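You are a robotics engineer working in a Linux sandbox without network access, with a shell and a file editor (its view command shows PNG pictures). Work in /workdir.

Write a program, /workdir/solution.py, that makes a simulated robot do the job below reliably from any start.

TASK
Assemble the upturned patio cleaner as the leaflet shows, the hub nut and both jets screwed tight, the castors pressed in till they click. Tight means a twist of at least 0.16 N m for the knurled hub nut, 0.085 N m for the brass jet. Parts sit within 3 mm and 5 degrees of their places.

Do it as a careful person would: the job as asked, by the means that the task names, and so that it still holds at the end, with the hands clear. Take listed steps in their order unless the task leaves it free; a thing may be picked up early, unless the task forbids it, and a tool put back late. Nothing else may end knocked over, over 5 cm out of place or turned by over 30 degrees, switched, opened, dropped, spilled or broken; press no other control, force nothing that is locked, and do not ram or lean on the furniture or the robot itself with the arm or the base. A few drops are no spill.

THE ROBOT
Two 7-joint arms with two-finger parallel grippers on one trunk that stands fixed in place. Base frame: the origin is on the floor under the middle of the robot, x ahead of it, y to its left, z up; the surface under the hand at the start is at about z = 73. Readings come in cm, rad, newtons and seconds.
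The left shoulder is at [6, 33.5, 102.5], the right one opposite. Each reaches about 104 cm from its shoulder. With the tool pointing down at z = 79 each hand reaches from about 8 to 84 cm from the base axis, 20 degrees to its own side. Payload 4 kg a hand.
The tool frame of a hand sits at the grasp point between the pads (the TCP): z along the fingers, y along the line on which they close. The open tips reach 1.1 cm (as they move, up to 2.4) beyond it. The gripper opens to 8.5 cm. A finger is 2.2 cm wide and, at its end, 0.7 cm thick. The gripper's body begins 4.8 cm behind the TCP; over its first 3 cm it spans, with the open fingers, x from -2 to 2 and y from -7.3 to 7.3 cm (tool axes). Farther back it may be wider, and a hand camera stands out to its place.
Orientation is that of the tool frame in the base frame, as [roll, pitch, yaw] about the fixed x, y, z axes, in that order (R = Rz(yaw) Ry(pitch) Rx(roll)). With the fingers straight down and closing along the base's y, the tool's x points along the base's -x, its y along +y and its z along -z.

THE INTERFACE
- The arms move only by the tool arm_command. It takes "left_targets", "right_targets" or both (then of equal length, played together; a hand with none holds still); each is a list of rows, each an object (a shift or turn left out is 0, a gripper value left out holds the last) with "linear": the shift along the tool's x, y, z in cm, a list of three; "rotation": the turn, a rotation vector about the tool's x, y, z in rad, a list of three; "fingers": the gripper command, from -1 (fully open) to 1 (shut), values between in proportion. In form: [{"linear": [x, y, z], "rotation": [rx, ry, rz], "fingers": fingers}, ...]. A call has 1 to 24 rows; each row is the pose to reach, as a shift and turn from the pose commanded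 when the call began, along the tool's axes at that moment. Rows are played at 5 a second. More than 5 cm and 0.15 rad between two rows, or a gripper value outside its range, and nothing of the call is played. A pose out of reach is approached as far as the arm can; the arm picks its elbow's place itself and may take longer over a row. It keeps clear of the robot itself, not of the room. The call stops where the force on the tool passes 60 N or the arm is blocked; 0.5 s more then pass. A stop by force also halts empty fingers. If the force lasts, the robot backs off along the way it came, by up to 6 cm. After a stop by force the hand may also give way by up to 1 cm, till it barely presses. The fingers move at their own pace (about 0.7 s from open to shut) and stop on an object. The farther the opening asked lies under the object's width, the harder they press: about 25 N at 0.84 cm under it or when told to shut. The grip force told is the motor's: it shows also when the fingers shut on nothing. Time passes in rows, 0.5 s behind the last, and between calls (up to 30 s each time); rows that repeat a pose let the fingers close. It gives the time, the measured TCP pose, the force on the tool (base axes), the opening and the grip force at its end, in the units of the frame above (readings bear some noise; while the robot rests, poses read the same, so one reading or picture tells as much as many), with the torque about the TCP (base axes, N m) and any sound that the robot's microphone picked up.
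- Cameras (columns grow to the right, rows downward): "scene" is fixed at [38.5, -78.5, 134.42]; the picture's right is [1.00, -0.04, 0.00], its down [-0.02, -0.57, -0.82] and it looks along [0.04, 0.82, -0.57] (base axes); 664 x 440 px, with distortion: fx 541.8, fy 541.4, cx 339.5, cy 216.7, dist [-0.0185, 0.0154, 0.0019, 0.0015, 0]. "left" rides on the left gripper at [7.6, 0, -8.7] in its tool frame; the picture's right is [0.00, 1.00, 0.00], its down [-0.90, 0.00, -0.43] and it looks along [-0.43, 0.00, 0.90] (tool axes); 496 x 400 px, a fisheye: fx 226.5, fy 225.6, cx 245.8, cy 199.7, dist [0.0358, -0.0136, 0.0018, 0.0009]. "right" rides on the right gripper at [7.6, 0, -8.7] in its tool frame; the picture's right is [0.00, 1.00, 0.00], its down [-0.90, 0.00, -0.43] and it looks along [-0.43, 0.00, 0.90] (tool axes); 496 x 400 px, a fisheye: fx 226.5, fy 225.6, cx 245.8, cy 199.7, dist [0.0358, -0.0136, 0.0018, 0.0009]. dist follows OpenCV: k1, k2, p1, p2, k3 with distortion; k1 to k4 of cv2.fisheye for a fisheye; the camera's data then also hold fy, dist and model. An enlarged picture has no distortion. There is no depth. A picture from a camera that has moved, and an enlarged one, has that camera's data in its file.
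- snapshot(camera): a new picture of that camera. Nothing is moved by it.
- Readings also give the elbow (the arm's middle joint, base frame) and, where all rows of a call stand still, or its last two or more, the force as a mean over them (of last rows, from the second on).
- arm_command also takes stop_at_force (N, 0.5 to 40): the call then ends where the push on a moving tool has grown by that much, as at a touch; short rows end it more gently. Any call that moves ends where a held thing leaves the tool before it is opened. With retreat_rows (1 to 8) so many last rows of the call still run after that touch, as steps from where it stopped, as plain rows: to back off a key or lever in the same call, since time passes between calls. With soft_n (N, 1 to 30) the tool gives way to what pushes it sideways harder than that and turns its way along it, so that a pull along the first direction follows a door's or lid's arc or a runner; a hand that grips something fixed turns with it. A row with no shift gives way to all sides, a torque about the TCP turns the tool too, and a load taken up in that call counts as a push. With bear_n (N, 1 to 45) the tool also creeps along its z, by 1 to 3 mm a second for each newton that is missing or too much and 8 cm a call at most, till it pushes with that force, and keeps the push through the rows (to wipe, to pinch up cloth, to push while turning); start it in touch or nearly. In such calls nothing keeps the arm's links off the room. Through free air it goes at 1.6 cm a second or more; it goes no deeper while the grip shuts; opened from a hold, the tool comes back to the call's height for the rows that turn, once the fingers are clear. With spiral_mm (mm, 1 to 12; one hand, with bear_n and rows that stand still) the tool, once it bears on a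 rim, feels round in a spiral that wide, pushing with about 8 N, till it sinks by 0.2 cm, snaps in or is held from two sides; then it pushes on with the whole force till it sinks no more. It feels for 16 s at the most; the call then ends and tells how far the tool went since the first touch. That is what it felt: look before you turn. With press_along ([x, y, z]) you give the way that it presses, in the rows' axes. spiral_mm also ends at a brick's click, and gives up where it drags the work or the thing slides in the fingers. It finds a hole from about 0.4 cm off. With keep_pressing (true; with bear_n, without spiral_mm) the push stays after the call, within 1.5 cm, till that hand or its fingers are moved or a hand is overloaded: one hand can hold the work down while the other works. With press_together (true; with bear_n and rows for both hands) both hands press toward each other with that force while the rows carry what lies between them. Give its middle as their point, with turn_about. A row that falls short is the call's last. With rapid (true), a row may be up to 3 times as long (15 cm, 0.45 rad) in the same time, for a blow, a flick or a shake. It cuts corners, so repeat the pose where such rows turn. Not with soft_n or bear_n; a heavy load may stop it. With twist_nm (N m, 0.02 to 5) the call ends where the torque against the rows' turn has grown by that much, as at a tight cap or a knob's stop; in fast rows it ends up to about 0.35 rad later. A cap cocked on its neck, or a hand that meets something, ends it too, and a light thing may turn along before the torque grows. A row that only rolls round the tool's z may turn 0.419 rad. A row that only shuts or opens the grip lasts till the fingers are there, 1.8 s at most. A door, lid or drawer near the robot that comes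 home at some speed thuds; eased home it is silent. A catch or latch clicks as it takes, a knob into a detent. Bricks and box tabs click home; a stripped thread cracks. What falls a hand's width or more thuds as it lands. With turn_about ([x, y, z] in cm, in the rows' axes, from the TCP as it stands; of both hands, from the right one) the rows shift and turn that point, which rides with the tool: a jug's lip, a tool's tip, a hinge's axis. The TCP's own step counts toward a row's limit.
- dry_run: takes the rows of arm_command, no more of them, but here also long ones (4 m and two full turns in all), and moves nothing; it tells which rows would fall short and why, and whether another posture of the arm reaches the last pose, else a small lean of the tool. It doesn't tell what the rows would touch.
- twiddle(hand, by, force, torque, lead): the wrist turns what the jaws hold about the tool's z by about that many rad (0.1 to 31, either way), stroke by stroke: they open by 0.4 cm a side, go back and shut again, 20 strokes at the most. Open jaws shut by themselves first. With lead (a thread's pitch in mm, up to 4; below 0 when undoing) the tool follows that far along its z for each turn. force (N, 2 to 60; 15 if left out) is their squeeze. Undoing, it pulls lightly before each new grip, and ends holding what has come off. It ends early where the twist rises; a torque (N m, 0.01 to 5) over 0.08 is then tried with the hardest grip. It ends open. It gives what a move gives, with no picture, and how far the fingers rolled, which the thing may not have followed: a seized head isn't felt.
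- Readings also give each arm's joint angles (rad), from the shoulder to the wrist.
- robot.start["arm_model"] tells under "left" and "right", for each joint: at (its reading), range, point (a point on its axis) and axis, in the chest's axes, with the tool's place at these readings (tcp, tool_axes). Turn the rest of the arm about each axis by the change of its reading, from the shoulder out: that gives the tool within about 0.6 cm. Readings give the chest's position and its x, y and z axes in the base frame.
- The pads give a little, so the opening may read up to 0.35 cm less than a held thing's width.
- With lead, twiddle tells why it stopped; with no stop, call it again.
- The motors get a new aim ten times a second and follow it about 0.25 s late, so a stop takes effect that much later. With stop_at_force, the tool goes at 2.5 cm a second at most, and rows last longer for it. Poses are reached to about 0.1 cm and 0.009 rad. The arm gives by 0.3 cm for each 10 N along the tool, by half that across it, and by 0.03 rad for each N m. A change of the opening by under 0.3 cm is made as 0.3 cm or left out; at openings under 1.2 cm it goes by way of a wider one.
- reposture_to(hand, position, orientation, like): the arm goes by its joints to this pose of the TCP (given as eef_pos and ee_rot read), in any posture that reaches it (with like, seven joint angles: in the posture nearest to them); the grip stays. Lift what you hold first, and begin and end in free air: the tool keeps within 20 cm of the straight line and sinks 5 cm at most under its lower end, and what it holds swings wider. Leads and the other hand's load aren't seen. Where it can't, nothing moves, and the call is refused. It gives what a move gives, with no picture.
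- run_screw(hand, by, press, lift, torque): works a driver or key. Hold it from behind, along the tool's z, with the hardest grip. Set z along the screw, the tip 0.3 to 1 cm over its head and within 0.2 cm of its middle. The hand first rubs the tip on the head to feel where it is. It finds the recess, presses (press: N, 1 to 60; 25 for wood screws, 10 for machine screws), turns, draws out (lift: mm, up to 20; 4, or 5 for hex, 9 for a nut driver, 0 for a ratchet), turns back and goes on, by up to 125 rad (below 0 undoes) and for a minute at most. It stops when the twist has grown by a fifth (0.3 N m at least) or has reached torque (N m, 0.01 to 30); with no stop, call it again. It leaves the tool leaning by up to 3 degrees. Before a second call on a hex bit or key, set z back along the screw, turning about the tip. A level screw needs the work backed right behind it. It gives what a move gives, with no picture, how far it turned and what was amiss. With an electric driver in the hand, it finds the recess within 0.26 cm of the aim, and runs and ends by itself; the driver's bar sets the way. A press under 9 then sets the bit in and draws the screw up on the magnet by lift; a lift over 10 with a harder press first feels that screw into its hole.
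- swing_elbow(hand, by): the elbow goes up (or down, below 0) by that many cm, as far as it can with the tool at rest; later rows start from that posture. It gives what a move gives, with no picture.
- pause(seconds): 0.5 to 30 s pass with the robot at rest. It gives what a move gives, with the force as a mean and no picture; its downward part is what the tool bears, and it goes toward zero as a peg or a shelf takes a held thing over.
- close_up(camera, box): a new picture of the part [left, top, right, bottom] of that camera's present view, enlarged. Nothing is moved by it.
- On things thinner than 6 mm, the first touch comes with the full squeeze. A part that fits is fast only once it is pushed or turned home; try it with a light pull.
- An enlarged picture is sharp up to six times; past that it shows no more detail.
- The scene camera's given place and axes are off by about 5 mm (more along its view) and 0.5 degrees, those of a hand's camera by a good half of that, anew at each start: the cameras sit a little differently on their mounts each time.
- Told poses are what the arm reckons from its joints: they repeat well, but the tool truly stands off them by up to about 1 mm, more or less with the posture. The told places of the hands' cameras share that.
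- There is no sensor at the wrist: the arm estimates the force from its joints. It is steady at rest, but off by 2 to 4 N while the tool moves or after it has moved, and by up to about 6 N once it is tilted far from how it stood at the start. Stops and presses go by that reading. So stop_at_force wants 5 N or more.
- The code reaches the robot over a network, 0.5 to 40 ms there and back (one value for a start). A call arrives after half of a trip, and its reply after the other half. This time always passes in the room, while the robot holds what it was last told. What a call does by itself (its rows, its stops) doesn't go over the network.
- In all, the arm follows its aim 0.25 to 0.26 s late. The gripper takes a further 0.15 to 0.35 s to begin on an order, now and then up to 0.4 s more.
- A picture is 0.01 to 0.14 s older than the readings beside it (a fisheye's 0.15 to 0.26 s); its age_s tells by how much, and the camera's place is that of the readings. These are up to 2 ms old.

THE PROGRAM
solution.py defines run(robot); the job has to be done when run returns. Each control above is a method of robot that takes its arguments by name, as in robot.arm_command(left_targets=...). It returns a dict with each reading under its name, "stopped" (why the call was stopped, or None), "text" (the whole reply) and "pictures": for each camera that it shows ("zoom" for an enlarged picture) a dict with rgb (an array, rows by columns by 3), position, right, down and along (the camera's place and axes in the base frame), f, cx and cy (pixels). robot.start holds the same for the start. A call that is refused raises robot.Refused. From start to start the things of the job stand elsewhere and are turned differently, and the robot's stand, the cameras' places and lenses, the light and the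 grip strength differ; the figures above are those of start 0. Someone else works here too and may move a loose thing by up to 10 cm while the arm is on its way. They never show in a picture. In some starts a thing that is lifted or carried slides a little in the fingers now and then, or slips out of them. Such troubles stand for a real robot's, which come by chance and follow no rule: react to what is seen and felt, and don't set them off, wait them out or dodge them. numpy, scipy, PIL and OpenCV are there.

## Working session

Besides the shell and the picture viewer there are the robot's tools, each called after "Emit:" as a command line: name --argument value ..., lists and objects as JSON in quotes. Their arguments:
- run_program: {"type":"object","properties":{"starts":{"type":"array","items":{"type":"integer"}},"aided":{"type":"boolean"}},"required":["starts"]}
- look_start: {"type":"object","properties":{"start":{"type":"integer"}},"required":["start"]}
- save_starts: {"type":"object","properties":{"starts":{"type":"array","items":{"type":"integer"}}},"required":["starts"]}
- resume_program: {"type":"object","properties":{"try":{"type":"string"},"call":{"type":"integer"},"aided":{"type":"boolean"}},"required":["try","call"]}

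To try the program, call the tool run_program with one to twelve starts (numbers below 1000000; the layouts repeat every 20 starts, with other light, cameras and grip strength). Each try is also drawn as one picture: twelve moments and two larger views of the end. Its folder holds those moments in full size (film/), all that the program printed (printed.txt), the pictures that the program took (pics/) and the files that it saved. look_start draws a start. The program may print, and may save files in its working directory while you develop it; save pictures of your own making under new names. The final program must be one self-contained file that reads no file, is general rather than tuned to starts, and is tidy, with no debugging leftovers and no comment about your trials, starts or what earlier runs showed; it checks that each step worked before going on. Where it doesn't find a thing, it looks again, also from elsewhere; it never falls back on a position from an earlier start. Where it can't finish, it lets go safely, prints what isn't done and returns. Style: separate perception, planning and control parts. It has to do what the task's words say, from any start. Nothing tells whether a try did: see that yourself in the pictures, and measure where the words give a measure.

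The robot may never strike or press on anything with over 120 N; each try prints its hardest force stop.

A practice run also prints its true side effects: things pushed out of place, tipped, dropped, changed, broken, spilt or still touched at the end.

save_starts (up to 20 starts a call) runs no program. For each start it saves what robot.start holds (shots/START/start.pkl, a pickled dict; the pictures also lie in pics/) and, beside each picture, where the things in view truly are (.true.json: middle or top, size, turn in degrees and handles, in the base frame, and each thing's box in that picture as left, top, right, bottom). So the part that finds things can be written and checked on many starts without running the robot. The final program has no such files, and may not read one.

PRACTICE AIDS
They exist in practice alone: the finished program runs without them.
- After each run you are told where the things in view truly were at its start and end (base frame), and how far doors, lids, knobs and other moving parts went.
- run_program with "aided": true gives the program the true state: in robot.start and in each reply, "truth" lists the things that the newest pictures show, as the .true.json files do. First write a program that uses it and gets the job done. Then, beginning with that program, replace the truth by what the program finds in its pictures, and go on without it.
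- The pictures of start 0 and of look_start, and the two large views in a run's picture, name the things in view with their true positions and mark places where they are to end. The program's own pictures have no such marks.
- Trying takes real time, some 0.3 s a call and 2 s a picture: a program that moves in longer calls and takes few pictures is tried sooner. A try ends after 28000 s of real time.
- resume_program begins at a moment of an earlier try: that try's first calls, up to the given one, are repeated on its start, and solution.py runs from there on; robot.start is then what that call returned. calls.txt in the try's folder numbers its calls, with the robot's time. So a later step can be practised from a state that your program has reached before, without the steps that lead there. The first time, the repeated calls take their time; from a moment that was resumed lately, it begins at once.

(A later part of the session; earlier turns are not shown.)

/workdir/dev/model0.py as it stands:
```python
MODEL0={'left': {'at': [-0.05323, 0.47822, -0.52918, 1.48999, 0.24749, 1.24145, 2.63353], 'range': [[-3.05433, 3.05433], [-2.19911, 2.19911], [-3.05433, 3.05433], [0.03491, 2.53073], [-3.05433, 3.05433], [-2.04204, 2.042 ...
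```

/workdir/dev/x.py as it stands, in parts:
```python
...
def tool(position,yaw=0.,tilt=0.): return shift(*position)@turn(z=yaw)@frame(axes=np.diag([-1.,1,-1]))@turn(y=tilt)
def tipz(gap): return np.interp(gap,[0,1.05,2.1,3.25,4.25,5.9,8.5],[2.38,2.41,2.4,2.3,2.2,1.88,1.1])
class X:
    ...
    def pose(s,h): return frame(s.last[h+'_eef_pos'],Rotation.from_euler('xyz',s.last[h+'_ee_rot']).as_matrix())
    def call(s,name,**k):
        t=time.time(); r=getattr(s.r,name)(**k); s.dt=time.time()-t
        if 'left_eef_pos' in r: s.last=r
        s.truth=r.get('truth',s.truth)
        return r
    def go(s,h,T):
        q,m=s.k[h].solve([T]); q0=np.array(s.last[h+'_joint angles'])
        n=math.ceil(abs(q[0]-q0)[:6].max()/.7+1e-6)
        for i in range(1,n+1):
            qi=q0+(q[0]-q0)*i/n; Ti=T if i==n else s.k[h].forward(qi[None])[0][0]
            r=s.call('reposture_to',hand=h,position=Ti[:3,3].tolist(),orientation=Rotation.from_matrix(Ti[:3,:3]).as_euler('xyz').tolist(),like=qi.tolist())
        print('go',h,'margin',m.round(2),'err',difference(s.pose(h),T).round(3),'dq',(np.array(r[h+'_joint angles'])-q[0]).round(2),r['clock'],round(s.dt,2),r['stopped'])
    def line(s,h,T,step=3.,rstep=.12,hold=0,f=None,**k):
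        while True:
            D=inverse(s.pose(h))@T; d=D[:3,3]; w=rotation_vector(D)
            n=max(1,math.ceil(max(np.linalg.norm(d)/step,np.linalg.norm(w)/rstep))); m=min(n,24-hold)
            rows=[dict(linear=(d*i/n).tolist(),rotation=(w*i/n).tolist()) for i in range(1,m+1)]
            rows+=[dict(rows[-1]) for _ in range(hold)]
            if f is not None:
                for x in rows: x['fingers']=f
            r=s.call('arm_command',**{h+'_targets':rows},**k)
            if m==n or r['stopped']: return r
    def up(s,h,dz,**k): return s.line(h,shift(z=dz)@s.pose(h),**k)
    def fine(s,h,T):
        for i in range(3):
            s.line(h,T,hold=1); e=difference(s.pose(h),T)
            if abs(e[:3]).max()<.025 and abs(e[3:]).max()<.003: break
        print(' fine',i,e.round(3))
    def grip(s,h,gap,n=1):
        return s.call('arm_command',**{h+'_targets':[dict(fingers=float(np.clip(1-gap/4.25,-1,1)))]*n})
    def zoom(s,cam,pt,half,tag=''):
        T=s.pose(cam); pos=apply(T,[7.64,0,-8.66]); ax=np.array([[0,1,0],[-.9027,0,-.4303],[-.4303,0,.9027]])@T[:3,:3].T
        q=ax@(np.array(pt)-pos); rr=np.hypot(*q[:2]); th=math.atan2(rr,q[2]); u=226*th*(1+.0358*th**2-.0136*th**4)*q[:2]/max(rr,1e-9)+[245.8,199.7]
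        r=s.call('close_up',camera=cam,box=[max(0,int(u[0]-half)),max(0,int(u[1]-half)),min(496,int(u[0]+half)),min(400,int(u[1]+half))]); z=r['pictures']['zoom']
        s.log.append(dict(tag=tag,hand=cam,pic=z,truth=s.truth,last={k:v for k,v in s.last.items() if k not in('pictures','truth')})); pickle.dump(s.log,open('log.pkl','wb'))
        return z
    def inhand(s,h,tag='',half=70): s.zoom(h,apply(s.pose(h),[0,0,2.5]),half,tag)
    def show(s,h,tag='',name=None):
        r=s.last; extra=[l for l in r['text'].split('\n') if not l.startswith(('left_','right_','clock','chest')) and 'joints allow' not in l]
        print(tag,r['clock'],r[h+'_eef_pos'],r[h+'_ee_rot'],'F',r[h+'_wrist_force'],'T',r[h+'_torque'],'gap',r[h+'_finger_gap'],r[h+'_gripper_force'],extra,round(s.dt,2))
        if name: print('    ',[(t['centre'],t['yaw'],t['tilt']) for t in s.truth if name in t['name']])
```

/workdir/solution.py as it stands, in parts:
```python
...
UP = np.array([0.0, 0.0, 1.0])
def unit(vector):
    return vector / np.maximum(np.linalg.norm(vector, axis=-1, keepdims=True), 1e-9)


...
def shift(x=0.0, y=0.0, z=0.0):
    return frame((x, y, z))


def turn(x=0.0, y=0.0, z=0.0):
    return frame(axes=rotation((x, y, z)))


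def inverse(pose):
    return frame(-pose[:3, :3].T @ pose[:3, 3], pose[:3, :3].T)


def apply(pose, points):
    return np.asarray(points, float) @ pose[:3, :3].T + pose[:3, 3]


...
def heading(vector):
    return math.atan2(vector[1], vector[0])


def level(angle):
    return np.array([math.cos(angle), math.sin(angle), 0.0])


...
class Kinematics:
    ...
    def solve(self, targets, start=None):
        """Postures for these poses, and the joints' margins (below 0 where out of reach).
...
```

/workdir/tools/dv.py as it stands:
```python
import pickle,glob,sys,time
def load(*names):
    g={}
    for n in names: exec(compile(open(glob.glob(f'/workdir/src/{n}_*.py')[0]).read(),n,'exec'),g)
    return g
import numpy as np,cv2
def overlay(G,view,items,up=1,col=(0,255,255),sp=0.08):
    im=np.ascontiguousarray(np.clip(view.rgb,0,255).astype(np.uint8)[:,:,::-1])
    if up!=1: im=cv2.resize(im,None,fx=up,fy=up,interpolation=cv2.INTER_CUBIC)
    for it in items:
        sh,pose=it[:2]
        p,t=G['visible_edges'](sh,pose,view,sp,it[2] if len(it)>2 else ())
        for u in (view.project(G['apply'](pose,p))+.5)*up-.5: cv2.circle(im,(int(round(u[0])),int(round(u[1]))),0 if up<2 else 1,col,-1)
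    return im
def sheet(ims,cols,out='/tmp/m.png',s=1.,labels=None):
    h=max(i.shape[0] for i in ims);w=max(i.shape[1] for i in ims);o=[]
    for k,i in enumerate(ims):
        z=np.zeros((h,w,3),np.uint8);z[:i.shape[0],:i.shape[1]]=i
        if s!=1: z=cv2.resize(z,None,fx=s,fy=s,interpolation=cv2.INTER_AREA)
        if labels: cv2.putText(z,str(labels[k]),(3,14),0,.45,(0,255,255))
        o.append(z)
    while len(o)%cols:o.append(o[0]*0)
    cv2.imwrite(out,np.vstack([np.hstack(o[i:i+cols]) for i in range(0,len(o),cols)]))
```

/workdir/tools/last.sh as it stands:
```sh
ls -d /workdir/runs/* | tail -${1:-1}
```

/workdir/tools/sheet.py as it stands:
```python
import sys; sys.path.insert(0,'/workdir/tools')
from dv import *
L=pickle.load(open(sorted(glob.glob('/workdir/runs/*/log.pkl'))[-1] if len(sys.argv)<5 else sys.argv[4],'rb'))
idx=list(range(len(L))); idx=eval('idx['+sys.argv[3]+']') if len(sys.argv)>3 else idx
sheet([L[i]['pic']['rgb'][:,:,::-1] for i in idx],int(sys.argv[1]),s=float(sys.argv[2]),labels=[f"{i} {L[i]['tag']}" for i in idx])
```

```bash
cd /workdir && cut -c1-330 runs/008_start0/printed.txt | head -20
```

```text
twiddle 0.06 285.5 [41.23, 3.16, 80.29] [3.122, -0.003, 2.463] F [0.9, -0.8, 0.2] T [0.05, 0.11, 0.23] gap 4.19 0.0 ['fingers rolled: 1.257', 'strokes: 3', 'stopped: the twist at the wrist rose to the torque asked for'] 0.67
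      [('deck', [41.2, 3.1, 75.9], 98.0, 0), (' bar', [41.3, 3.2, 76.9], 98.0, 0), (' nut', [41.2, 3.1, 78.3], -121.0, 0)]
twiddle 0.10 303.6 [41.23, 3.16, 80.28] [3.124, -0.002, 2.417] F [-1.8, 1.1, -1.0] T [-0.25, -0.36, 0.12] gap 4.25 0.1 ['fingers rolled: 0.035', 'strokes: 2', 'stopped: the twist at the wrist rose to the torque asked for'] 0.62
      [('deck', [41.2, 3.1, 75.9], 98.0, 0), (' bar', [41.3, 3.2, 76.9], 98.0, 0), (' nut', [41.2, 3.1, 78.3], -124.0, 0)]
twiddle 0.13 321.7 [41.26, 3.14, 80.28] [3.13, 0.0, 2.361] F [-0.2, -0.6, 0.4] T [0.19, -0.19, 0.1] gap 4.19 0.0 ['fingers rolled: 0.035', 'strokes: 2', 'stopped: the twist at the wrist rose to the torque asked for'] 0.69
      [('deck', [41.2, 3.1, 75.9], 98.0, 0), (' bar', [41.3, 3.2, 76.9], 98.0, 0), (' nut', [41.2, 3.1, 78.3], -126.0, 0)]
twiddle 0.16 338.9 [41.29, 3.13, 80.31] [3.133, 0.0, 2.312] F [-0.8, 1.0, -0.5] T [-0.12, -0.12, -0.02] gap 4.19 0.1 ['fingers rolled: 0.035', 'strokes: 2', 'stopped: the twist at the wrist rose to the torque asked for'] 0.58
      [('deck', [41.2, 3.1, 75.9], 98.0, 0), (' bar', [41.3, 3.2, 76.9], 98.0, 0), (' nut', [41.2, 3.1, 78.3], -128.0, 0)]
twiddle 0.16 358.6 [41.28, 3.13, 80.31] [-3.14, 0.007, -1.921] F [0.0, 1.9, -0.7] T [-0.25, -0.04, 0.1] gap 4.25 0.0 ['fingers rolled: 0.035', 'strokes: 2', 'stopped: the twist at the wrist rose to the torque asked for'] 0.6
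      [('deck', [41.3, 3.1, 75.9], 98.0, 0), (' bar', [41.3, 3.2, 76.9], 98.0, 0), (' nut', [41.3, 3.1, 78.3], -133.0, 0)]
twiddle 0.20 370.4 [41.28, 3.15, 80.33] [-3.14, 0.009, -1.993] F [0.3, 0.8, -0.5] T [-0.23, 0.06, -0.04] gap 4.25 0.2 ['fingers rolled: 0.035', 'strokes: 2', 'stopped: the twist at the wrist rose to the torque asked for'] 0.45
      [('deck', [41.3, 3.1, 75.9], 98.0, 0), (' bar', [41.3, 3.2, 76.9], 98.0, 0), (' nut', [41.3, 3.1, 78.3], -135.0, 0)]
twiddle 0.20 381.9 [41.28, 3.1, 80.36] [-3.14, 0.007, -2.053] F [-0.9, 0.3, -0.8] T [-0.01, -0.27, 0.11] gap 4.19 0.2 ['fingers rolled: 0.035', 'strokes: 2', 'stopped: the twist at the wrist rose to the torque asked for'] 0.59
      [('deck', [41.3, 3.1, 75.9], 98.0, 0), (' bar', [41.3, 3.2, 76.9], 98.0, 0), (' nut', [41.3, 3.1, 78.3], -136.0, 0)]
twiddle 0.24 394.0 [41.27, 3.11, 80.37] [3.142, 0.008, -2.26] F [0.1, -0.5, -1.5] T [0.09, 0.03, 0.05] gap 4.25 0.1 ['fingers rolled: 0.017', 'strokes: 2', 'stopped: the twist at the wrist rose to the torque asked for'] 0.48
      [('deck', [41.3, 3.1, 75.9], 98.0, 0), (' bar', [41.3, 3.2, 76.9], 98.0, 0), (' nut', [41.3, 3.1, 78.3], -137.0, 0)]
twiddle 0.24 405.8 [41.29, 3.11, 80.38] [3.14, 0.009, -2.311] F [-0.5, 1.1, -0.5] T [-0.22, -0.12, 0.01] gap 4.25 0.1 ['fingers rolled: 0.035', 'strokes: 2', 'stopped: the twist at the wrist rose to the torque asked for'] 0.59
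      [('deck', [41.3, 3.1, 75.9], 98.0, 0), (' bar', [41.3, 3.2, 76.9], 98.0, 0), (' nut', [41.3, 3.1, 78.3], -137.0, 0)]
twiddle 0.28 421.7 [41.33, 3.14, 80.37] [3.141, 0.007, -2.341] F [-0.3, -0.8, 0.6] T [0.1, -0.1, 0.19] gap 4.25 0.1 ['fingers rolled: 0.925', 'strokes: 2', 'stopped: the twist at the wrist rose to the torque asked for'] 0.45
      [('deck', [41.3, 3.1, 75.9], 98.0, 0), (' bar', [41.3, 3.2, 76.9], 98.0, 0), (' nut', [41.3, 3.1, 78.3], -142.0, 0)]
```

```bash
cd /workdir && cat >> dev/x.py <<'EOF'
def lying(centre,yawdeg,mid,height):
    P=shift(*centre[:2],73+height)@turn(z=math.radians(yawdeg))@turn(x=math.pi/2)
    return P@shift(*-np.array(mid))
def tilted(P,point,theta,gap,ahead,clear=.12):
    d=unit(-P[:3,2]*(1,1,0)); c=apply(P,point)-ahead*d; c[2]=73+clear
    return tool(c,heading(-d),theta)@shift(1.1,0,-tipz(gap))
def bestyaw(x,h,pos,held,pref=None):
    ys=np.arange(0,6.28,.15); Ts=[shift(*pos)@turn(z=y)@inverse(held) for y in ys]
    q,m=x.k[h].solve(Ts)
    sc=np.minimum(m,.5)+(0 if pref is None else np.array([.3*(-T[:3,2]@pref) for T in Ts]))
    i=sc.argmax(); print('yaw',ys[i],'margin',m[i],'lean to',-Ts[i][:3,2].round(2)); return Ts[i]
def near(x,name,p):
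    ts=[t for t in x.truth if name in t['name']]
    if not ts: return None
    t=min(ts,key=lambda t:np.linalg.norm(np.array(t['centre'][:2])-p[:2])); return t['centre'],t['yaw'],t['tilt']
EOF
cat > /tmp/e.py <<'EOF'
def run(robot):
    x=X(robot,MODEL0); h='left'; D=np.array([41.26,3.15,73]); name='jet'
    def rep(tag,name,p):
        x.inhand(h,tag); x.show(h,tag); print('      ',near(x,name,np.array(p)),near(x,'deck',D))
    P=lying([60.4,-10.6],171,[0,0,.985],.8); T=tilted(P,[0,0,1.105],.87,1.85,.3); held=inverse(T)@P
    x.go(h,shift(z=10)@T); x.grip(h,3.4); x.fine(h,shift(z=1.5)@T); x.fine(h,T); rep('at',name,P[:3,3])
    x.grip(h,0); rep('shut',name,P[:3,3]); x.up(h,12); rep('lifted',name,P[:3,3])
    B=D+7.8*level(math.radians(98.1))+[0,0,4.5]
    T=bestyaw(x,h,B,held,level(math.radians(98)))
    x.go(h,shift(z=8)@T); x.fine(h,shift(z=.6)@T); rep('over',name,B)
    x.line(h,shift(z=-.7)@T,step=.08,stop_at_force=5); rep('down',name,B); print('depth',T[2,3]-x.pose(h)[2,3])
    x.grip(h,3.); rep('open',name,B); x.line(h,x.pose(h)@shift(z=-4)); x.up(h,6); rep('away',name,B)
    V=tool(B+[0,0,.45+tipz(1.7)],2.2)
    x.go(h,shift(z=8)@V); x.fine(h,shift(z=2.5)@V); rep('above',name,B); x.fine(h,V); rep('around',name,B)
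    for i in range(5):
        r=x.call('twiddle',hand=h,by=6.,lead=1.0,torque=.12); rep('twiddle',name,B)
        if r['stopped']: break
    x.up(h,8); x.zoom(h,B,45,name)
EOF
cat src/a_*.py src/f_*.py dev/x.py dev/model0.py /tmp/e.py > solution.py; tail -3 runs/007_start0/calls.txt
```

```text
98 318.6 s close_up
99 319.9 s arm_command
100 320.0 s close_up
```

Emit:
resume_program --try "007_start0" --call 100 --aided true

```text
start 0: the program ran to its end; ended at 472 s after 46 calls; force stops 0; side effects: none; picture: runs/009_start0/film.png
truly, at the start (base frame, cm): patio cleaner deck middle [41.2, 3.1, 75.9], turned 98.0 degrees; ball bearing middle [60.4, 9.0, 73.6], turned 40.0 degrees; seal collar middle [34.2, 20.8, 73.4], turned 63.0 degrees; spray bar middle [47.0, 21.3, 73.6], turned -2.0 degrees; knurled hub nut middle [38.1, 27.3, 73.7], turned -142.0 degrees; castor middle [30.7, -19.6, 74.0], turned -117.0 degrees; castor middle [62.2, -30.5, 74.0], turned 167.0 degrees; castor middle [59.3, -17.4, 74.1], turned 159.0 degrees; castor middle [42.2, -26.0, 74.0], turned 144.0 degrees; brass jet middle [60.4, -10.6, 73.8], turned 171.0 degrees; brass jet middle [60.0, -2.6, 73.8], turned 112.0 degrees; grease tin middle [53.5, 32.3, 73.8], turned -75.0 degrees; cup seal middle [49.8, -33.8, 73.4], turned -90.0 degrees; hollow dowel middle [56.5, -34.0, 73.6], turned -90.0 degrees; cup seal middle [42.9, -34.1, 73.4], turned -90.0 degrees; brown mailer right inner wall middle [38.7, 33.7, 73.1], turned to -0.0 degrees (shut 90.0, open 0.0)
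truly, at the end (base frame, cm): patio cleaner deck middle [41.3, 3.2, 75.9], turned 98.0 degrees; ball bearing middle [41.3, 3.2, 74.8], turned 40.0 degrees; seal collar middle [41.3, 3.1, 75.9], turned 62.0 degrees; spray bar middle [41.3, 3.2, 76.9], turned 97.0 degrees; knurled hub nut middle [41.3, 3.2, 78.3], turned -140.0 degrees; castor middle [30.7, -19.6, 74.0], turned -117.0 degrees; castor middle [62.2, -30.5, 74.0], turned 167.0 degrees; castor middle [59.3, -17.4, 74.1], turned 159.0 degrees; castor middle [42.2, -26.0, 74.0], turned 144.0 degrees; brass jet middle [40.3, 10.9, 77.7], turned -15.0 degrees; brass jet middle [60.0, -2.6, 73.8], turned 112.0 degrees; seal retainer middle [36.5, -40.2, 73.5], turned -90.0 degrees; brown mailer right inner wall middle [38.7, 33.7, 73.1], turned to -0.0 degrees (shut 90.0, open 0.0); seal retainer middle [43.1, -40.7, 73.5], turned -90.0 degrees; cup seal middle [36.8, -33.6, 73.4], turned -90.0 degrees; alloy pump head middle [36.0, -57.0, 75.5], turned -90.0 degrees
truly, parts that move: brown mailer right inner wall turns from 90 (shut) to 0 (open) degrees: -0 at the start, -0 to -0 on the way, -0 at the end; brown mailer right wall top turns from 90 (shut) to 0 (open) degrees: -0 at the start, -0 to -0 on the way, -0 at the end; brown mailer right outer wall turns from 90 (shut) to 0 (open) degrees: -0 at the start, -0 to -0 on the way, -0 at the end

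over 347.5 [40.57, 12.53, 80.72] [3.136, 0.691, 1.285] F [0.3, -0.2, -0.2] T [0.22, 0.0, -0.06] gap 1.83 25.0 [] 0.5
       ([40.1, 10.8, 79.2], -17.0, 1) ([41.3, 3.1, 75.9], 98.0, 0)
down 351.1 [40.7, 12.55, 79.81] [-3.136, 0.703, 1.29] F [-0.7, 3.2, -1.0] T [-0.16, -0.11, 0.12] gap 1.83 25.2 ["stopped in row 15 (left hand): the force on the tool changed by as much as was asked; the commanded pose now lies on the row's line, as far along as the tool got"] 0.4
       ([40.2, 10.8, 78.3], -15.0, 1) ([41.3, 3.1, 75.9], 98.0, 0)
depth 0.22190007769964382
open 352.2 [40.68, 12.45, 79.79] [-3.136, 0.703, 1.29] F [-0.9, 0.3, -0.1] T [0.1, -0.23, 0.11] gap 3.01 0.0 [] 0.33
       ([40.2, 10.9, 78.1], -16.0, 1) ([41.3, 3.1, 75.9], 98.0, 0)
away 354.4 [41.4, 14.98, 88.8] [-3.138, 0.702, 1.29] F [-2.6, -1.6, 0.2] T [0.1, -0.22, 0.27] gap 3.01 0.2 [] 0.34
       ([40.2, 10.9, 78.1], -16.0, 1) ([41.3, 3.1, 75.9], 98.0, 0)
go left margin [0.66] err [ 0.059 -0.022  0.026  0.001  0.002 -0.   ] dq [ 0.01 -0.    0.01 -0.   -0.01  0.    0.01] 359.1 0.41 None
 fine 2 [ 0.039  0.018 -0.024 -0.007  0.006  0.001]
above 362.2 [40.2, 10.89, 82.83] [3.133, -0.002, -0.941] F [-0.9, 0.1, -0.5] T [-0.1, -0.28, 0.14] gap 3.01 0.1 [] 0.38
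       ([40.2, 10.9, 78.1], -16.0, 1) ([41.3, 3.1, 75.9], 98.0, 0)
 fine 2 [ 0.009  0.018 -0.044 -0.002 -0.001  0.001]
around 365.0 [40.17, 10.89, 80.31] [3.141, -0.002, -0.941] F [-1.5, -0.8, 0.2] T [0.21, -0.16, 0.18] gap 3.01 0.1 [] 0.36
       ([40.2, 10.9, 78.1], -16.0, 1) ([41.3, 3.1, 75.9], 98.0, 0)
twiddle 387.1 [40.24, 11.02, 80.45] [-3.138, -0.003, 2.485] F [-0.6, -0.1, 0.6] T [-0.06, 0.05, 0.09] gap 2.76 0.0 ['fingers rolled: 6.004', 'strokes: 3'] 0.56
       ([40.3, 10.9, 78.0], 3.0, 1) ([41.3, 3.1, 75.9], 98.0, 0)
twiddle 418.0 [40.33, 11.02, 80.38] [-3.142, 0.002, 2.77] F [-1.5, -1.1, -0.7] T [0.13, -0.27, 0.09] gap 2.67 0.1 ['fingers rolled: 6.004', 'strokes: 3'] 0.61
       ([40.2, 10.9, 77.9], 38.0, 1) ([41.3, 3.1, 75.9], 98.0, 0)
twiddle 448.7 [40.26, 10.97, 80.47] [-3.14, 0.011, 3.051] F [-0.6, 0.0, -1.4] T [0.02, -0.1, 0.12] gap 2.51 0.1 ['fingers rolled: 6.004', 'strokes: 3'] 0.58
       ([40.3, 10.9, 77.7], 55.0, 2) ([41.3, 3.2, 75.9], 98.0, 0)
twiddle 471.1 [40.43, 10.93, 80.51] [-3.138, 0.004, -1.29] F [0.2, -0.5, -0.3] T [0.1, -0.05, 0.13] gap 2.51 0.0 ['fingers rolled: 1.065', 'strokes: 3', 'stopped: the twist at the wrist rose to the torque asked for'] 0.47
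       ([40.3, 10.9, 77.7], -15.0, 2) ([41.3, 3.2, 75.9], 98.0, 0)
```

```bash
cd /workdir && cut -c1-300 $(sh tools/last.sh)/printed.txt; python3 tools/sheet.py 5 .6
```

```text
go left margin [1.07] err [-0.022  0.012 -0.04   0.001  0.002 -0.003] dq [-0.    0.01 -0.02 -0.    0.03  0.   -0.02] 325.0 0.91 None
 fine 2 [-0.022  0.012 -0.02  -0.008  0.002 -0.001]
 fine 2 [-0.002  0.012  0.07   0.001  0.002 -0.003]
at 332.1 [60.64, -9.06, 75.58] [3.138, -0.869, -1.728] F [-2.8, -1.8, -0.1] T [0.16, -0.45, 0.29] gap 3.41 0.0 [] 0.35
       ([60.4, -10.6, 73.8], 171.0, 90) ([41.3, 3.1, 75.9], 98.0, 0)
shut 333.3 [60.64, -9.06, 75.58] [3.138, -0.869, -1.728] F [-2.9, -1.8, -0.1] T [0.21, -0.45, 0.29] gap 1.83 24.8 [] 0.31
       ([60.4, -10.6, 73.8], 172.0, 90) ([41.3, 3.1, 75.9], 98.0, 0)
lifted 334.9 [60.59, -9.15, 87.63] [3.138, -0.869, -1.728] F [-1.4, 1.2, 0.4] T [0.02, -0.25, 0.15] gap 1.83 24.2 [] 0.32
       ([60.3, -10.7, 85.8], 172.0, 90) ([41.3, 3.1, 75.9], 98.0, 0)
yaw 6.0 margin 0.5326365904111714 lean to [0.18 0.62 0.76]
go left margin [0.57] err [-0.029 -0.034  0.018 -0.003 -0.003  0.001] dq [-0.    0.   -0.    0.   -0.01 -0.    0.01] 344.3 1.26 None
 fine 2 [-0.069  0.016  0.088  0.008 -0.007  0.001]
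over 347.5 [40.57, 12.53, 80.72] [3.136, 0.691, 1.285] F [0.3, -0.2, -0.2] T [0.22, 0.0, -0.06] gap 1.83 25.0 [] 0.5
       ([40.1, 10.8, 79.2], -17.0, 1) ([41.3, 3.1, 75.9], 98.0, 0)
down 351.1 [40.7, 12.55, 79.81] [-3.136, 0.703, 1.29] F [-0.7, 3.2, -1.0] T [-0.16, -0.11, 0.12] gap 1.83 25.2 ["stopped in row 15 (left hand): the force on the tool changed by as much as was asked; the commanded pose now lies on the row's line, as far along as the tool got"] 0.4
       ([40.2, 10.8, 78.3], -15.0, 1) ([41.3, 3.1, 75.9], 98.0, 0)
depth 0.22190007769964382
open 352.2 [40.68, 12.45, 79.79] [-3.136, 0.703, 1.29] F [-0.9, 0.3, -0.1] T [0.1, -0.23, 0.11] gap 3.01 0.0 [] 0.33
       ([40.2, 10.9, 78.1], -16.0, 1) ([41.3, 3.1, 75.9], 98.0, 0)
away 354.4 [41.4, 14.98, 88.8] [-3.138, 0.702, 1.29] F [-2.6, -1.6, 0.2] T [0.1, -0.22, 0.27] gap 3.01 0.2 [] 0.34
       ([40.2, 10.9, 78.1], -16.0, 1) ([41.3, 3.1, 75.9], 98.0, 0)
go left margin [0.66] err [ 0.059 -0.022  0.026  0.001  0.002 -0.   ] dq [ 0.01 -0.    0.01 -0.   -0.01  0.    0.01] 359.1 0.41 None
 fine 2 [ 0.039  0.018 -0.024 -0.007  0.006  0.001]
above 362.2 [40.2, 10.89, 82.83] [3.133, -0.002, -0.941] F [-0.9, 0.1, -0.5] T [-0.1, -0.28, 0.14] gap 3.01 0.1 [] 0.38
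       ([40.2, 10.9, 78.1], -16.0, 1) ([41.3, 3.1, 75.9], 98.0, 0)
 fine 2 [ 0.009  0.018 -0.044 -0.002 -0.001  0.001]
around 365.0 [40.17, 10.89, 80.31] [3.141, -0.002, -0.941] F [-1.5, -0.8, 0.2] T [0.21, -0.16, 0.18] gap 3.01 0.1 [] 0.36
       ([40.2, 10.9, 78.1], -16.0, 1) ([41.3, 3.1, 75.9], 98.0, 0)
twiddle 387.1 [40.24, 11.02, 80.45] [-3.138, -0.003, 2.485] F [-0.6, -0.1, 0.6] T [-0.06, 0.05, 0.09] gap 2.76 0.0 ['fingers rolled: 6.004', 'strokes: 3'] 0.56
       ([40.3, 10.9, 78.0], 3.0, 1) ([41.3, 3.1, 75.9], 98.0, 0)
twiddle 418.0 [40.33, 11.02, 80.38] [-3.142, 0.002, 2.77] F [-1.5, -1.1, -0.7] T [0.13, -0.27, 0.09] gap 2.67 0.1 ['fingers rolled: 6.004', 'strokes: 3'] 0.61
       ([40.2, 10.9, 77.9], 38.0, 1) ([41.3, 3.1, 75.9], 98.0, 0)
twiddle 448.7 [40.26, 10.97, 80.47] [-3.14, 0.011, 3.051] F [-0.6, 0.0, -1.4] T [0.02, -0.1, 0.12] gap 2.51 0.1 ['fingers rolled: 6.004', 'strokes: 3'] 0.58
       ([40.3, 10.9, 77.7], 55.0, 2) ([41.3, 3.2, 75.9], 98.0, 0)
twiddle 471.1 [40.43, 10.93, 80.51] [-3.138, 0.004, -1.29] F [0.2, -0.5, -0.3] T [0.1, -0.05, 0.13] gap 2.51 0.0 ['fingers rolled: 1.065', 'strokes: 3', 'stopped: the twist at the wrist rose to the torque asked for'] 0.47
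       ([40.3, 10.9, 77.7], -15.0, 2) ([41.3, 3.2, 75.9], 98.0, 0)
```

View /tmp/m.png

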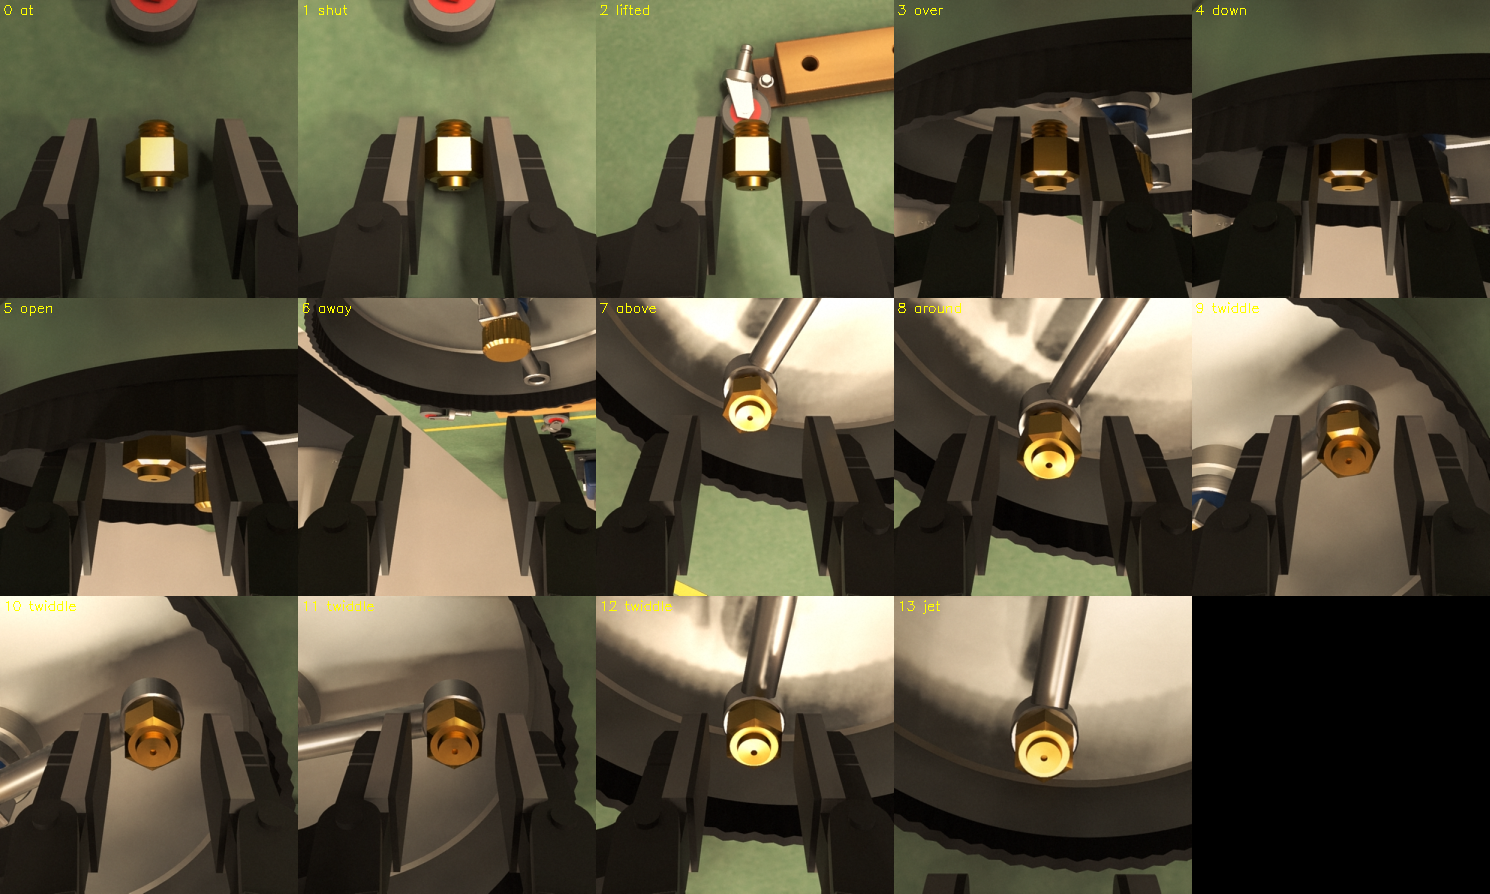

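```bash
cd /workdir && cat > /tmp/e.py <<'EOF'
def run(robot):
    x=X(robot,MODEL0); h='left'; D=np.array([41.26,3.15,73]); name='castor'
    def rep(tag,name,p):
        x.inhand(h,tag,90); x.show(h,tag); print('      ',near(x,name,np.array(p)),near(x,'deck',D),near(x,'bar',D))
    x.go('right',tool([25,-52,100],-.8))
    P=lying([42.2,-26.0],144,[-.585,0,2.885],1.0); T=tilted(P,[-.75,0,4.27],.87,3.0,.2); held=inverse(T)@P
    x.go(h,shift(z=12)@T); x.grip(h,4.6); x.fine(h,shift(z=2.5)@T); x.fine(h,T); rep('at',name,P[:3,3])
    x.grip(h,0); rep('shut',name,P[:3,3]); x.up(h,12); rep('lifted',name,P[:3,3])
    a=math.radians(233.1); B=D+14*level(a)+[0,0,2.9]
    T=bestyaw(x,h,B,held,level(a))
    x.go(h,shift(z=10)@T); x.fine(h,shift(z=.6)@T); rep('over',name,B)
    x.line(h,shift(z=-2.2)@T,step=.15,stop_at_force=6); rep('down',name,B); print('depth',T[2,3]-x.pose(h)[2,3])
    down=(x.pose(h)[:3,:3].T@-UP).tolist()
    for F in (6,10,14,18,22):
        r=x.call('arm_command',**{h+'_targets':[{}]*10},bear_n=F,press_along=down); rep('bear%d'%F,name,B); print('depth',T[2,3]-x.pose(h)[2,3])
    x.grip(h,4.2); rep('open',name,B); x.line(h,x.pose(h)@shift(z=-4)); x.up(h,6); x.zoom(h,B,45,name); x.show(h,'away'); print(near(x,name,B))
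EOF
cat src/a_*.py src/f_*.py dev/x.py dev/model0.py /tmp/e.py > solution.py; tail -1 runs/009_start0/calls.txt
```

```text
146 472.3 s close_up
```

Emit:
resume_program --try "009_start0" --call 146 --aided true

```text
start 0: the program ran to its end; ended at 534 s after 38 calls; force stops 0; side effects: none; picture: runs/010_start0/film.png
truly, at the start (base frame, cm): patio cleaner deck middle [41.2, 3.1, 75.9], turned 98.0 degrees; ball bearing middle [60.4, 9.0, 73.6], turned 40.0 degrees; seal collar middle [34.2, 20.8, 73.4], turned 63.0 degrees; spray bar middle [47.0, 21.3, 73.6], turned -2.0 degrees; knurled hub nut middle [38.1, 27.3, 73.7], turned -142.0 degrees; castor middle [30.7, -19.6, 74.0], turned -117.0 degrees; castor middle [62.2, -30.5, 74.0], turned 167.0 degrees; castor middle [59.3, -17.4, 74.1], turned 159.0 degrees; castor middle [42.2, -26.0, 74.0], turned 144.0 degrees; brass jet middle [60.4, -10.6, 73.8], turned 171.0 degrees; brass jet middle [60.0, -2.6, 73.8], turned 112.0 degrees; grease tin middle [53.5, 32.3, 73.8], turned -75.0 degrees; cup seal middle [49.8, -33.8, 73.4], turned -90.0 degrees; hollow dowel middle [56.5, -34.0, 73.6], turned -90.0 degrees; cup seal middle [42.9, -34.1, 73.4], turned -90.0 degrees; brown mailer right inner wall middle [38.7, 33.7, 73.1], turned to -0.0 degrees (shut 90.0, open 0.0)
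truly, at the end (base frame, cm): patio cleaner deck middle [41.3, 3.2, 75.9], turned 98.0 degrees; ball bearing middle [41.3, 3.2, 74.8], turned 40.0 degrees; seal collar middle [41.3, 3.1, 75.9], turned 62.0 degrees; spray bar middle [41.3, 3.2, 76.9], turned 97.0 degrees; knurled hub nut middle [41.3, 3.2, 78.3], turned -139.0 degrees; castor middle [30.7, -19.6, 74.0], turned -117.0 degrees; castor middle [62.2, -30.5, 74.0], turned 167.0 degrees; castor middle [59.3, -17.4, 74.1], turned 159.0 degrees; castor middle [32.5, -10.3, 74.0], turned 133.0 degrees; brass jet middle [40.3, 10.9, 77.7], turned -15.0 degrees; brass jet middle [60.0, -2.6, 73.8], turned 112.0 degrees; cup seal middle [36.8, -33.6, 73.4], turned -90.0 degrees; alloy pump head middle [36.0, -57.0, 75.5], turned -90.0 degrees; cup seal middle [42.9, -34.1, 73.4], turned -90.0 degrees; seal retainer middle [36.5, -40.2, 73.5], turned -90.0 degrees; cup seal middle [49.8, -33.8, 73.4], turned -90.0 degrees
truly, parts that move: brown mailer right inner wall turns from 90 (shut) to 0 (open) degrees: -0 at the start, -0 to -0 on the way, -0 at the end; brown mailer right outer wall turns from 90 (shut) to 0 (open) degrees: -0 at the start, -0 to -0 on the way, -0 at the end
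 94) ([41.3, 3.2, 75.9], 98.0, 0) ([41.3, 3.2, 76.9], 97.0, 2)
yaw 2.4 margin 0.5778759795558719 lean to [-0.44 -0.48  0.76]
go left margin [0.44] err [-0.012  0.027 -0.015 -0.001 -0.    -0.003] dq [ 0.   -0.    0.01  0.   -0.   -0.01  0.  ] 509.7 0.67 None
 fine 2 [0.078 0.067 0.015 0.002 0.    0.   ]
over 513.1 [32.5, -9.56, 82.05] [3.14, 0.702, -2.313] F [0.2, -1.4, 1.5] T [-0.06, 0.07, 0.46] gap 3.01 24.6 [] 0.43
       ([33.6, -8.6, 79.4], 136.0, 5) ([41.3, 3.2, 75.9], 98.0, 0) ([41.3, 3.2, 76.9], 97.0, 2)
down 517.9 [32.41, -9.67, 79.62] [-3.135, 0.7, -2.307] F [1.3, -1.0, 0.5] T [0.09, -0.03, 0.53] gap 3.01 24.7 ["stopped in row 19 (left hand): the force on the tool changed by as much as was asked; the commanded pose now lies on the row's line, as far along as the tool got"] 0.47
       ([33.5, -8.7, 76.9], 136.0, 5) ([41.3, 3.2, 75.9], 98.0, 0) ([41.3, 3.2, 76.9], 97.0, 2)
depth 1.8152631996517385
bear6 520.5 [32.41, -9.7, 79.61] [-3.135, 0.705, -2.306] F [0.6, 0.3, 6.5] T [0.2, -0.06, 0.57] gap 3.01 24.8 [] 0.45
       ([33.5, -8.8, 76.9], 136.0, 5) ([41.3, 3.2, 75.9], 98.0, 0) ([41.3, 3.2, 76.9], 97.0, 2)
depth 1.8252631996517437
bear10 523.0 [32.41, -9.72, 79.6] [-3.134, 0.707, -2.306] F [0.2, 0.6, 9.5] T [0.29, -0.14, 0.56] gap 3.01 25.0 [] 0.44
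       ([33.5, -8.8, 76.9], 136.0, 4) ([41.3, 3.2, 75.9], 98.0, 0) ([41.3, 3.2, 76.9], 97.0, 2)
depth 1.8352631996517488
bear14 525.6 [32.34, -9.79, 79.56] [-3.131, 0.709, -2.304] F [-0.5, -0.4, 14.6] T [0.32, -0.2, 0.54] gap 3.01 24.9 [] 0.57
       ([33.5, -8.8, 76.9], 136.0, 2) ([41.3, 3.2, 75.9], 98.0, 0) ([41.3, 3.2, 76.9], 97.0, 2)
depth 1.8752631996517408
bear18 528.2 [32.51, -9.96, 79.4] [-3.123, 0.705, -2.299] F [1.0, -3.9, 16.2] T [0.17, -0.28, 0.47] gap 2.94 24.4 [] 0.43
       ([33.6, -8.9, 76.9], 137.0, 7) ([41.3, 3.2, 75.9], 98.0, 0) ([41.3, 3.2, 76.9], 97.0, 2)
depth 2.0352631996517374
bear22 530.8 [32.56, -10.01, 79.33] [-3.115, 0.712, -2.295] F [1.4, -2.7, 21.2] T [0.24, -0.29, 0.5] gap 2.94 25.1 [] 0.44
       ([33.6, -8.9, 76.9], 137.0, 8) ([41.3, 3.2, 75.9], 98.0, 0) ([41.3, 3.2, 76.9], 97.0, 2)
depth 2.105263199651745
open 532.4 [32.55, -10.04, 79.34] [-3.115, 0.712, -2.295] F [0.1, -1.8, 0.3] T [0.04, -0.15, 0.44] gap 4.25 0.1 [] 0.41
       ([33.9, -9.3, 76.7], 139.0, 17) ([41.3, 3.2, 75.9], 98.0, 0) ([41.3, 3.2, 76.9], 97.0, 2)
away 534.4 [30.61, -11.52, 87.27] [-3.14, 0.694, -2.311] F [-0.4, -0.9, -1.0] T [0.04, -0.21, 0.39] gap 4.25 0.1 [] 0.37
([32.5, -10.3, 74.0], 133.0, 92)
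```

```bash
cd /workdir && cut -c1-300 $(sh tools/last.sh)/printed.txt; python3 tools/sheet.py 5 .6
```

```text
go right margin [-0.07] err [ 0.02   0.     0.01  -0.001 -0.002 -0.003] dq [-0.75 -0.02 -0.7  -0.01 -0.03 -0.    0.06] 489.4 2.88 None
go left margin [0.97] err [ 0.009 -0.027 -0.068  0.001  0.004 -0.001] dq [ 0.01 -0.    0.02 -0.   -0.02  0.01  0.01] 494.5 0.48 None
 fine 2 [-0.031 -0.017  0.012  0.002  0.004  0.   ]
 fine 2 [ 0.009  0.003  0.042  0.004 -0.002 -0.003]
at 501.9 [43.9, -23.95, 75.5] [3.14, -0.866, -2.201] F [-0.7, -1.0, -1.9] T [0.01, 0.14, -0.14] gap 4.59 0.1 [] 0.37
       ([42.2, -26.0, 74.0], 144.0, 92) ([41.3, 3.2, 75.9], 98.0, 0) ([41.3, 3.2, 76.9], 97.0, 2)
shut 503.2 [43.9, -24.0, 75.5] [3.14, -0.866, -2.201] F [0.0, -0.9, -1.3] T [0.08, 0.1, -0.16] gap 3.01 24.2 [] 0.34
       ([42.4, -26.3, 74.1], 143.0, 95) ([41.3, 3.2, 75.9], 98.0, 0) ([41.3, 3.2, 76.9], 97.0, 2)
lifted 504.8 [43.85, -23.96, 87.46] [3.138, -0.864, -2.201] F [-0.5, 0.1, -1.5] T [-0.08, 0.07, -0.05] gap 3.01 24.8 [] 0.36
       ([42.4, -26.2, 86.0], 142.0, 94) ([41.3, 3.2, 75.9], 98.0, 0) ([41.3, 3.2, 76.9], 97.0, 2)
yaw 2.4 margin 0.5778759795558719 lean to [-0.44 -0.48  0.76]
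go left margin [0.44] err [-0.012  0.027 -0.015 -0.001 -0.    -0.003] dq [ 0.   -0.    0.01  0.   -0.   -0.01  0.  ] 509.7 0.67 None
 fine 2 [0.078 0.067 0.015 0.002 0.    0.   ]
over 513.1 [32.5, -9.56, 82.05] [3.14, 0.702, -2.313] F [0.2, -1.4, 1.5] T [-0.06, 0.07, 0.46] gap 3.01 24.6 [] 0.43
       ([33.6, -8.6, 79.4], 136.0, 5) ([41.3, 3.2, 75.9], 98.0, 0) ([41.3, 3.2, 76.9], 97.0, 2)
down 517.9 [32.41, -9.67, 79.62] [-3.135, 0.7, -2.307] F [1.3, -1.0, 0.5] T [0.09, -0.03, 0.53] gap 3.01 24.7 ["stopped in row 19 (left hand): the force on the tool changed by as much as was asked; the commanded pose now lies on the row's line, as far along as the tool got"] 0.47
       ([33.5, -8.7, 76.9], 136.0, 5) ([41.3, 3.2, 75.9], 98.0, 0) ([41.3, 3.2, 76.9], 97.0, 2)
depth 1.8152631996517385
bear6 520.5 [32.41, -9.7, 79.61] [-3.135, 0.705, -2.306] F [0.6, 0.3, 6.5] T [0.2, -0.06, 0.57] gap 3.01 24.8 [] 0.45
       ([33.5, -8.8, 76.9], 136.0, 5) ([41.3, 3.2, 75.9], 98.0, 0) ([41.3, 3.2, 76.9], 97.0, 2)
depth 1.8252631996517437
bear10 523.0 [32.41, -9.72, 79.6] [-3.134, 0.707, -2.306] F [0.2, 0.6, 9.5] T [0.29, -0.14, 0.56] gap 3.01 25.0 [] 0.44
       ([33.5, -8.8, 76.9], 136.0, 4) ([41.3, 3.2, 75.9], 98.0, 0) ([41.3, 3.2, 76.9], 97.0, 2)
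depth 1.8352631996517488
bear14 525.6 [32.34, -9.79, 79.56] [-3.131, 0.709, -2.304] F [-0.5, -0.4, 14.6] T [0.32, -0.2, 0.54] gap 3.01 24.9 [] 0.57
       ([33.5, -8.8, 76.9], 136.0, 2) ([41.3, 3.2, 75.9], 98.0, 0) ([41.3, 3.2, 76.9], 97.0, 2)
depth 1.8752631996517408
bear18 528.2 [32.51, -9.96, 79.4] [-3.123, 0.705, -2.299] F [1.0, -3.9, 16.2] T [0.17, -0.28, 0.47] gap 2.94 24.4 [] 0.43
       ([33.6, -8.9, 76.9], 137.0, 7) ([41.3, 3.2, 75.9], 98.0, 0) ([41.3, 3.2, 76.9], 97.0, 2)
depth 2.0352631996517374
bear22 530.8 [32.56, -10.01, 79.33] [-3.115, 0.712, -2.295] F [1.4, -2.7, 21.2] T [0.24, -0.29, 0.5] gap 2.94 25.1 [] 0.44
       ([33.6, -8.9, 76.9], 137.0, 8) ([41.3, 3.2, 75.9], 98.0, 0) ([41.3, 3.2, 76.9], 97.0, 2)
depth 2.105263199651745
open 532.4 [32.55, -10.04, 79.34] [-3.115, 0.712, -2.295] F [0.1, -1.8, 0.3] T [0.04, -0.15, 0.44] gap 4.25 0.1 [] 0.41
       ([33.9, -9.3, 76.7], 139.0, 17) ([41.3, 3.2, 75.9], 98.0, 0) ([41.3, 3.2, 76.9], 97.0, 2)
away 534.4 [30.61, -11.52, 87.27] [-3.14, 0.694, -2.311] F [-0.4, -0.9, -1.0] T [0.04, -0.21, 0.39] gap 4.25 0.1 [] 0.37
([32.5, -10.3, 74.0], 133.0, 92)
```

View /tmp/m.png

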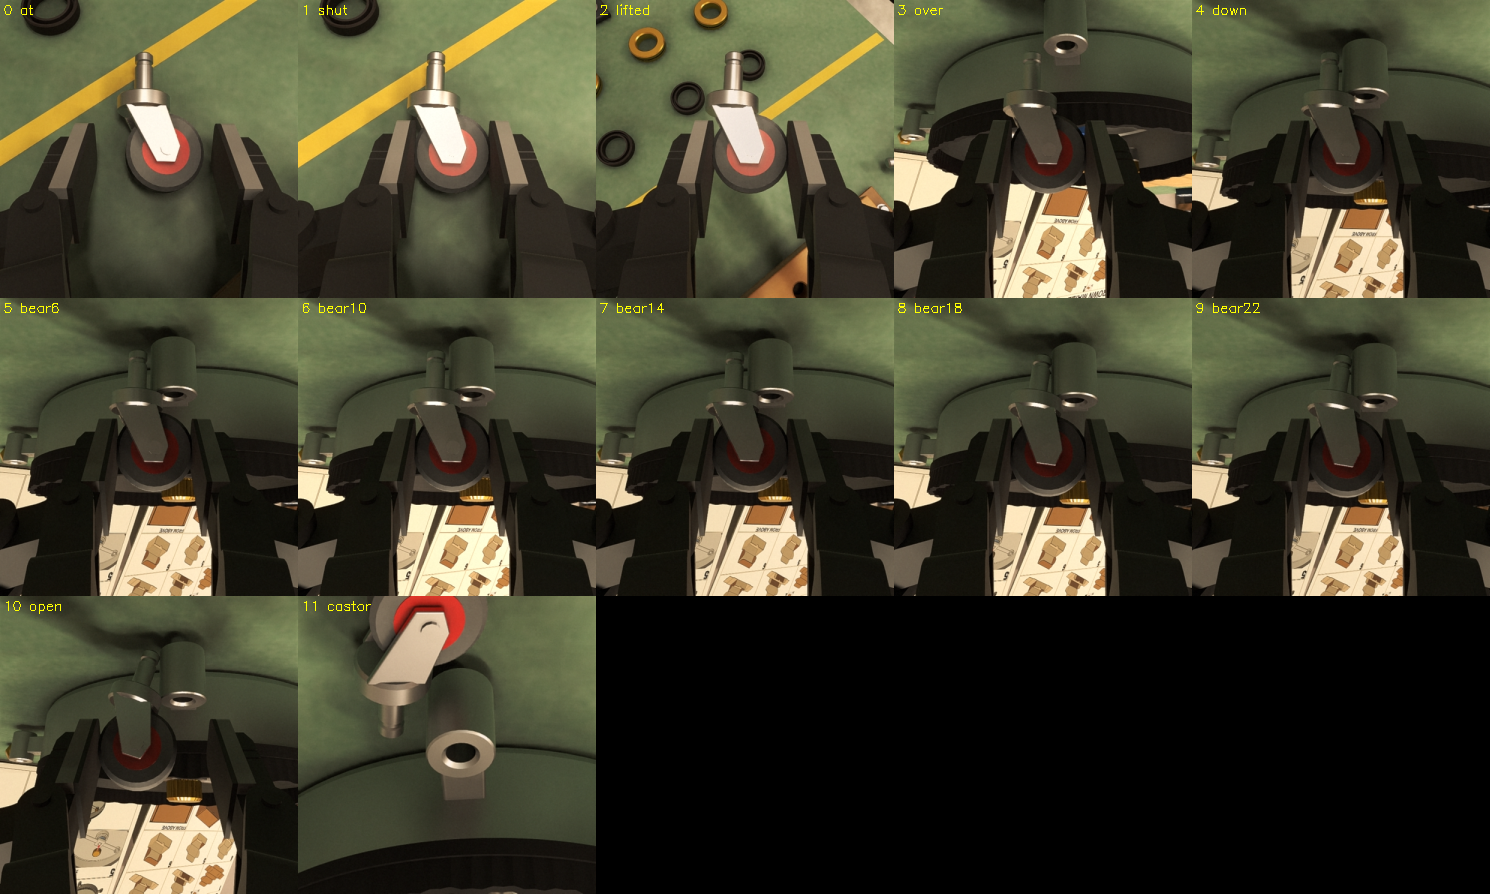

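```bash
cd /workdir && python3 - <<'EOF'
s=open('/tmp/e.py').read()
s=s.replace("P=lying([42.2,-26.0],144,[-.585,0,2.885],1.0);","P=lying([42.2,-26.0],144,[.585,0,2.885],1.0)@turn(z=math.pi);")
s=s.replace("x.go('right',tool([25,-52,100],-.8))","")
open('/tmp/e.py','w').write(s)
EOF
cat src/a_*.py src/f_*.py dev/x.py dev/model0.py /tmp/e.py > solution.py
```

```text
(no output)
```

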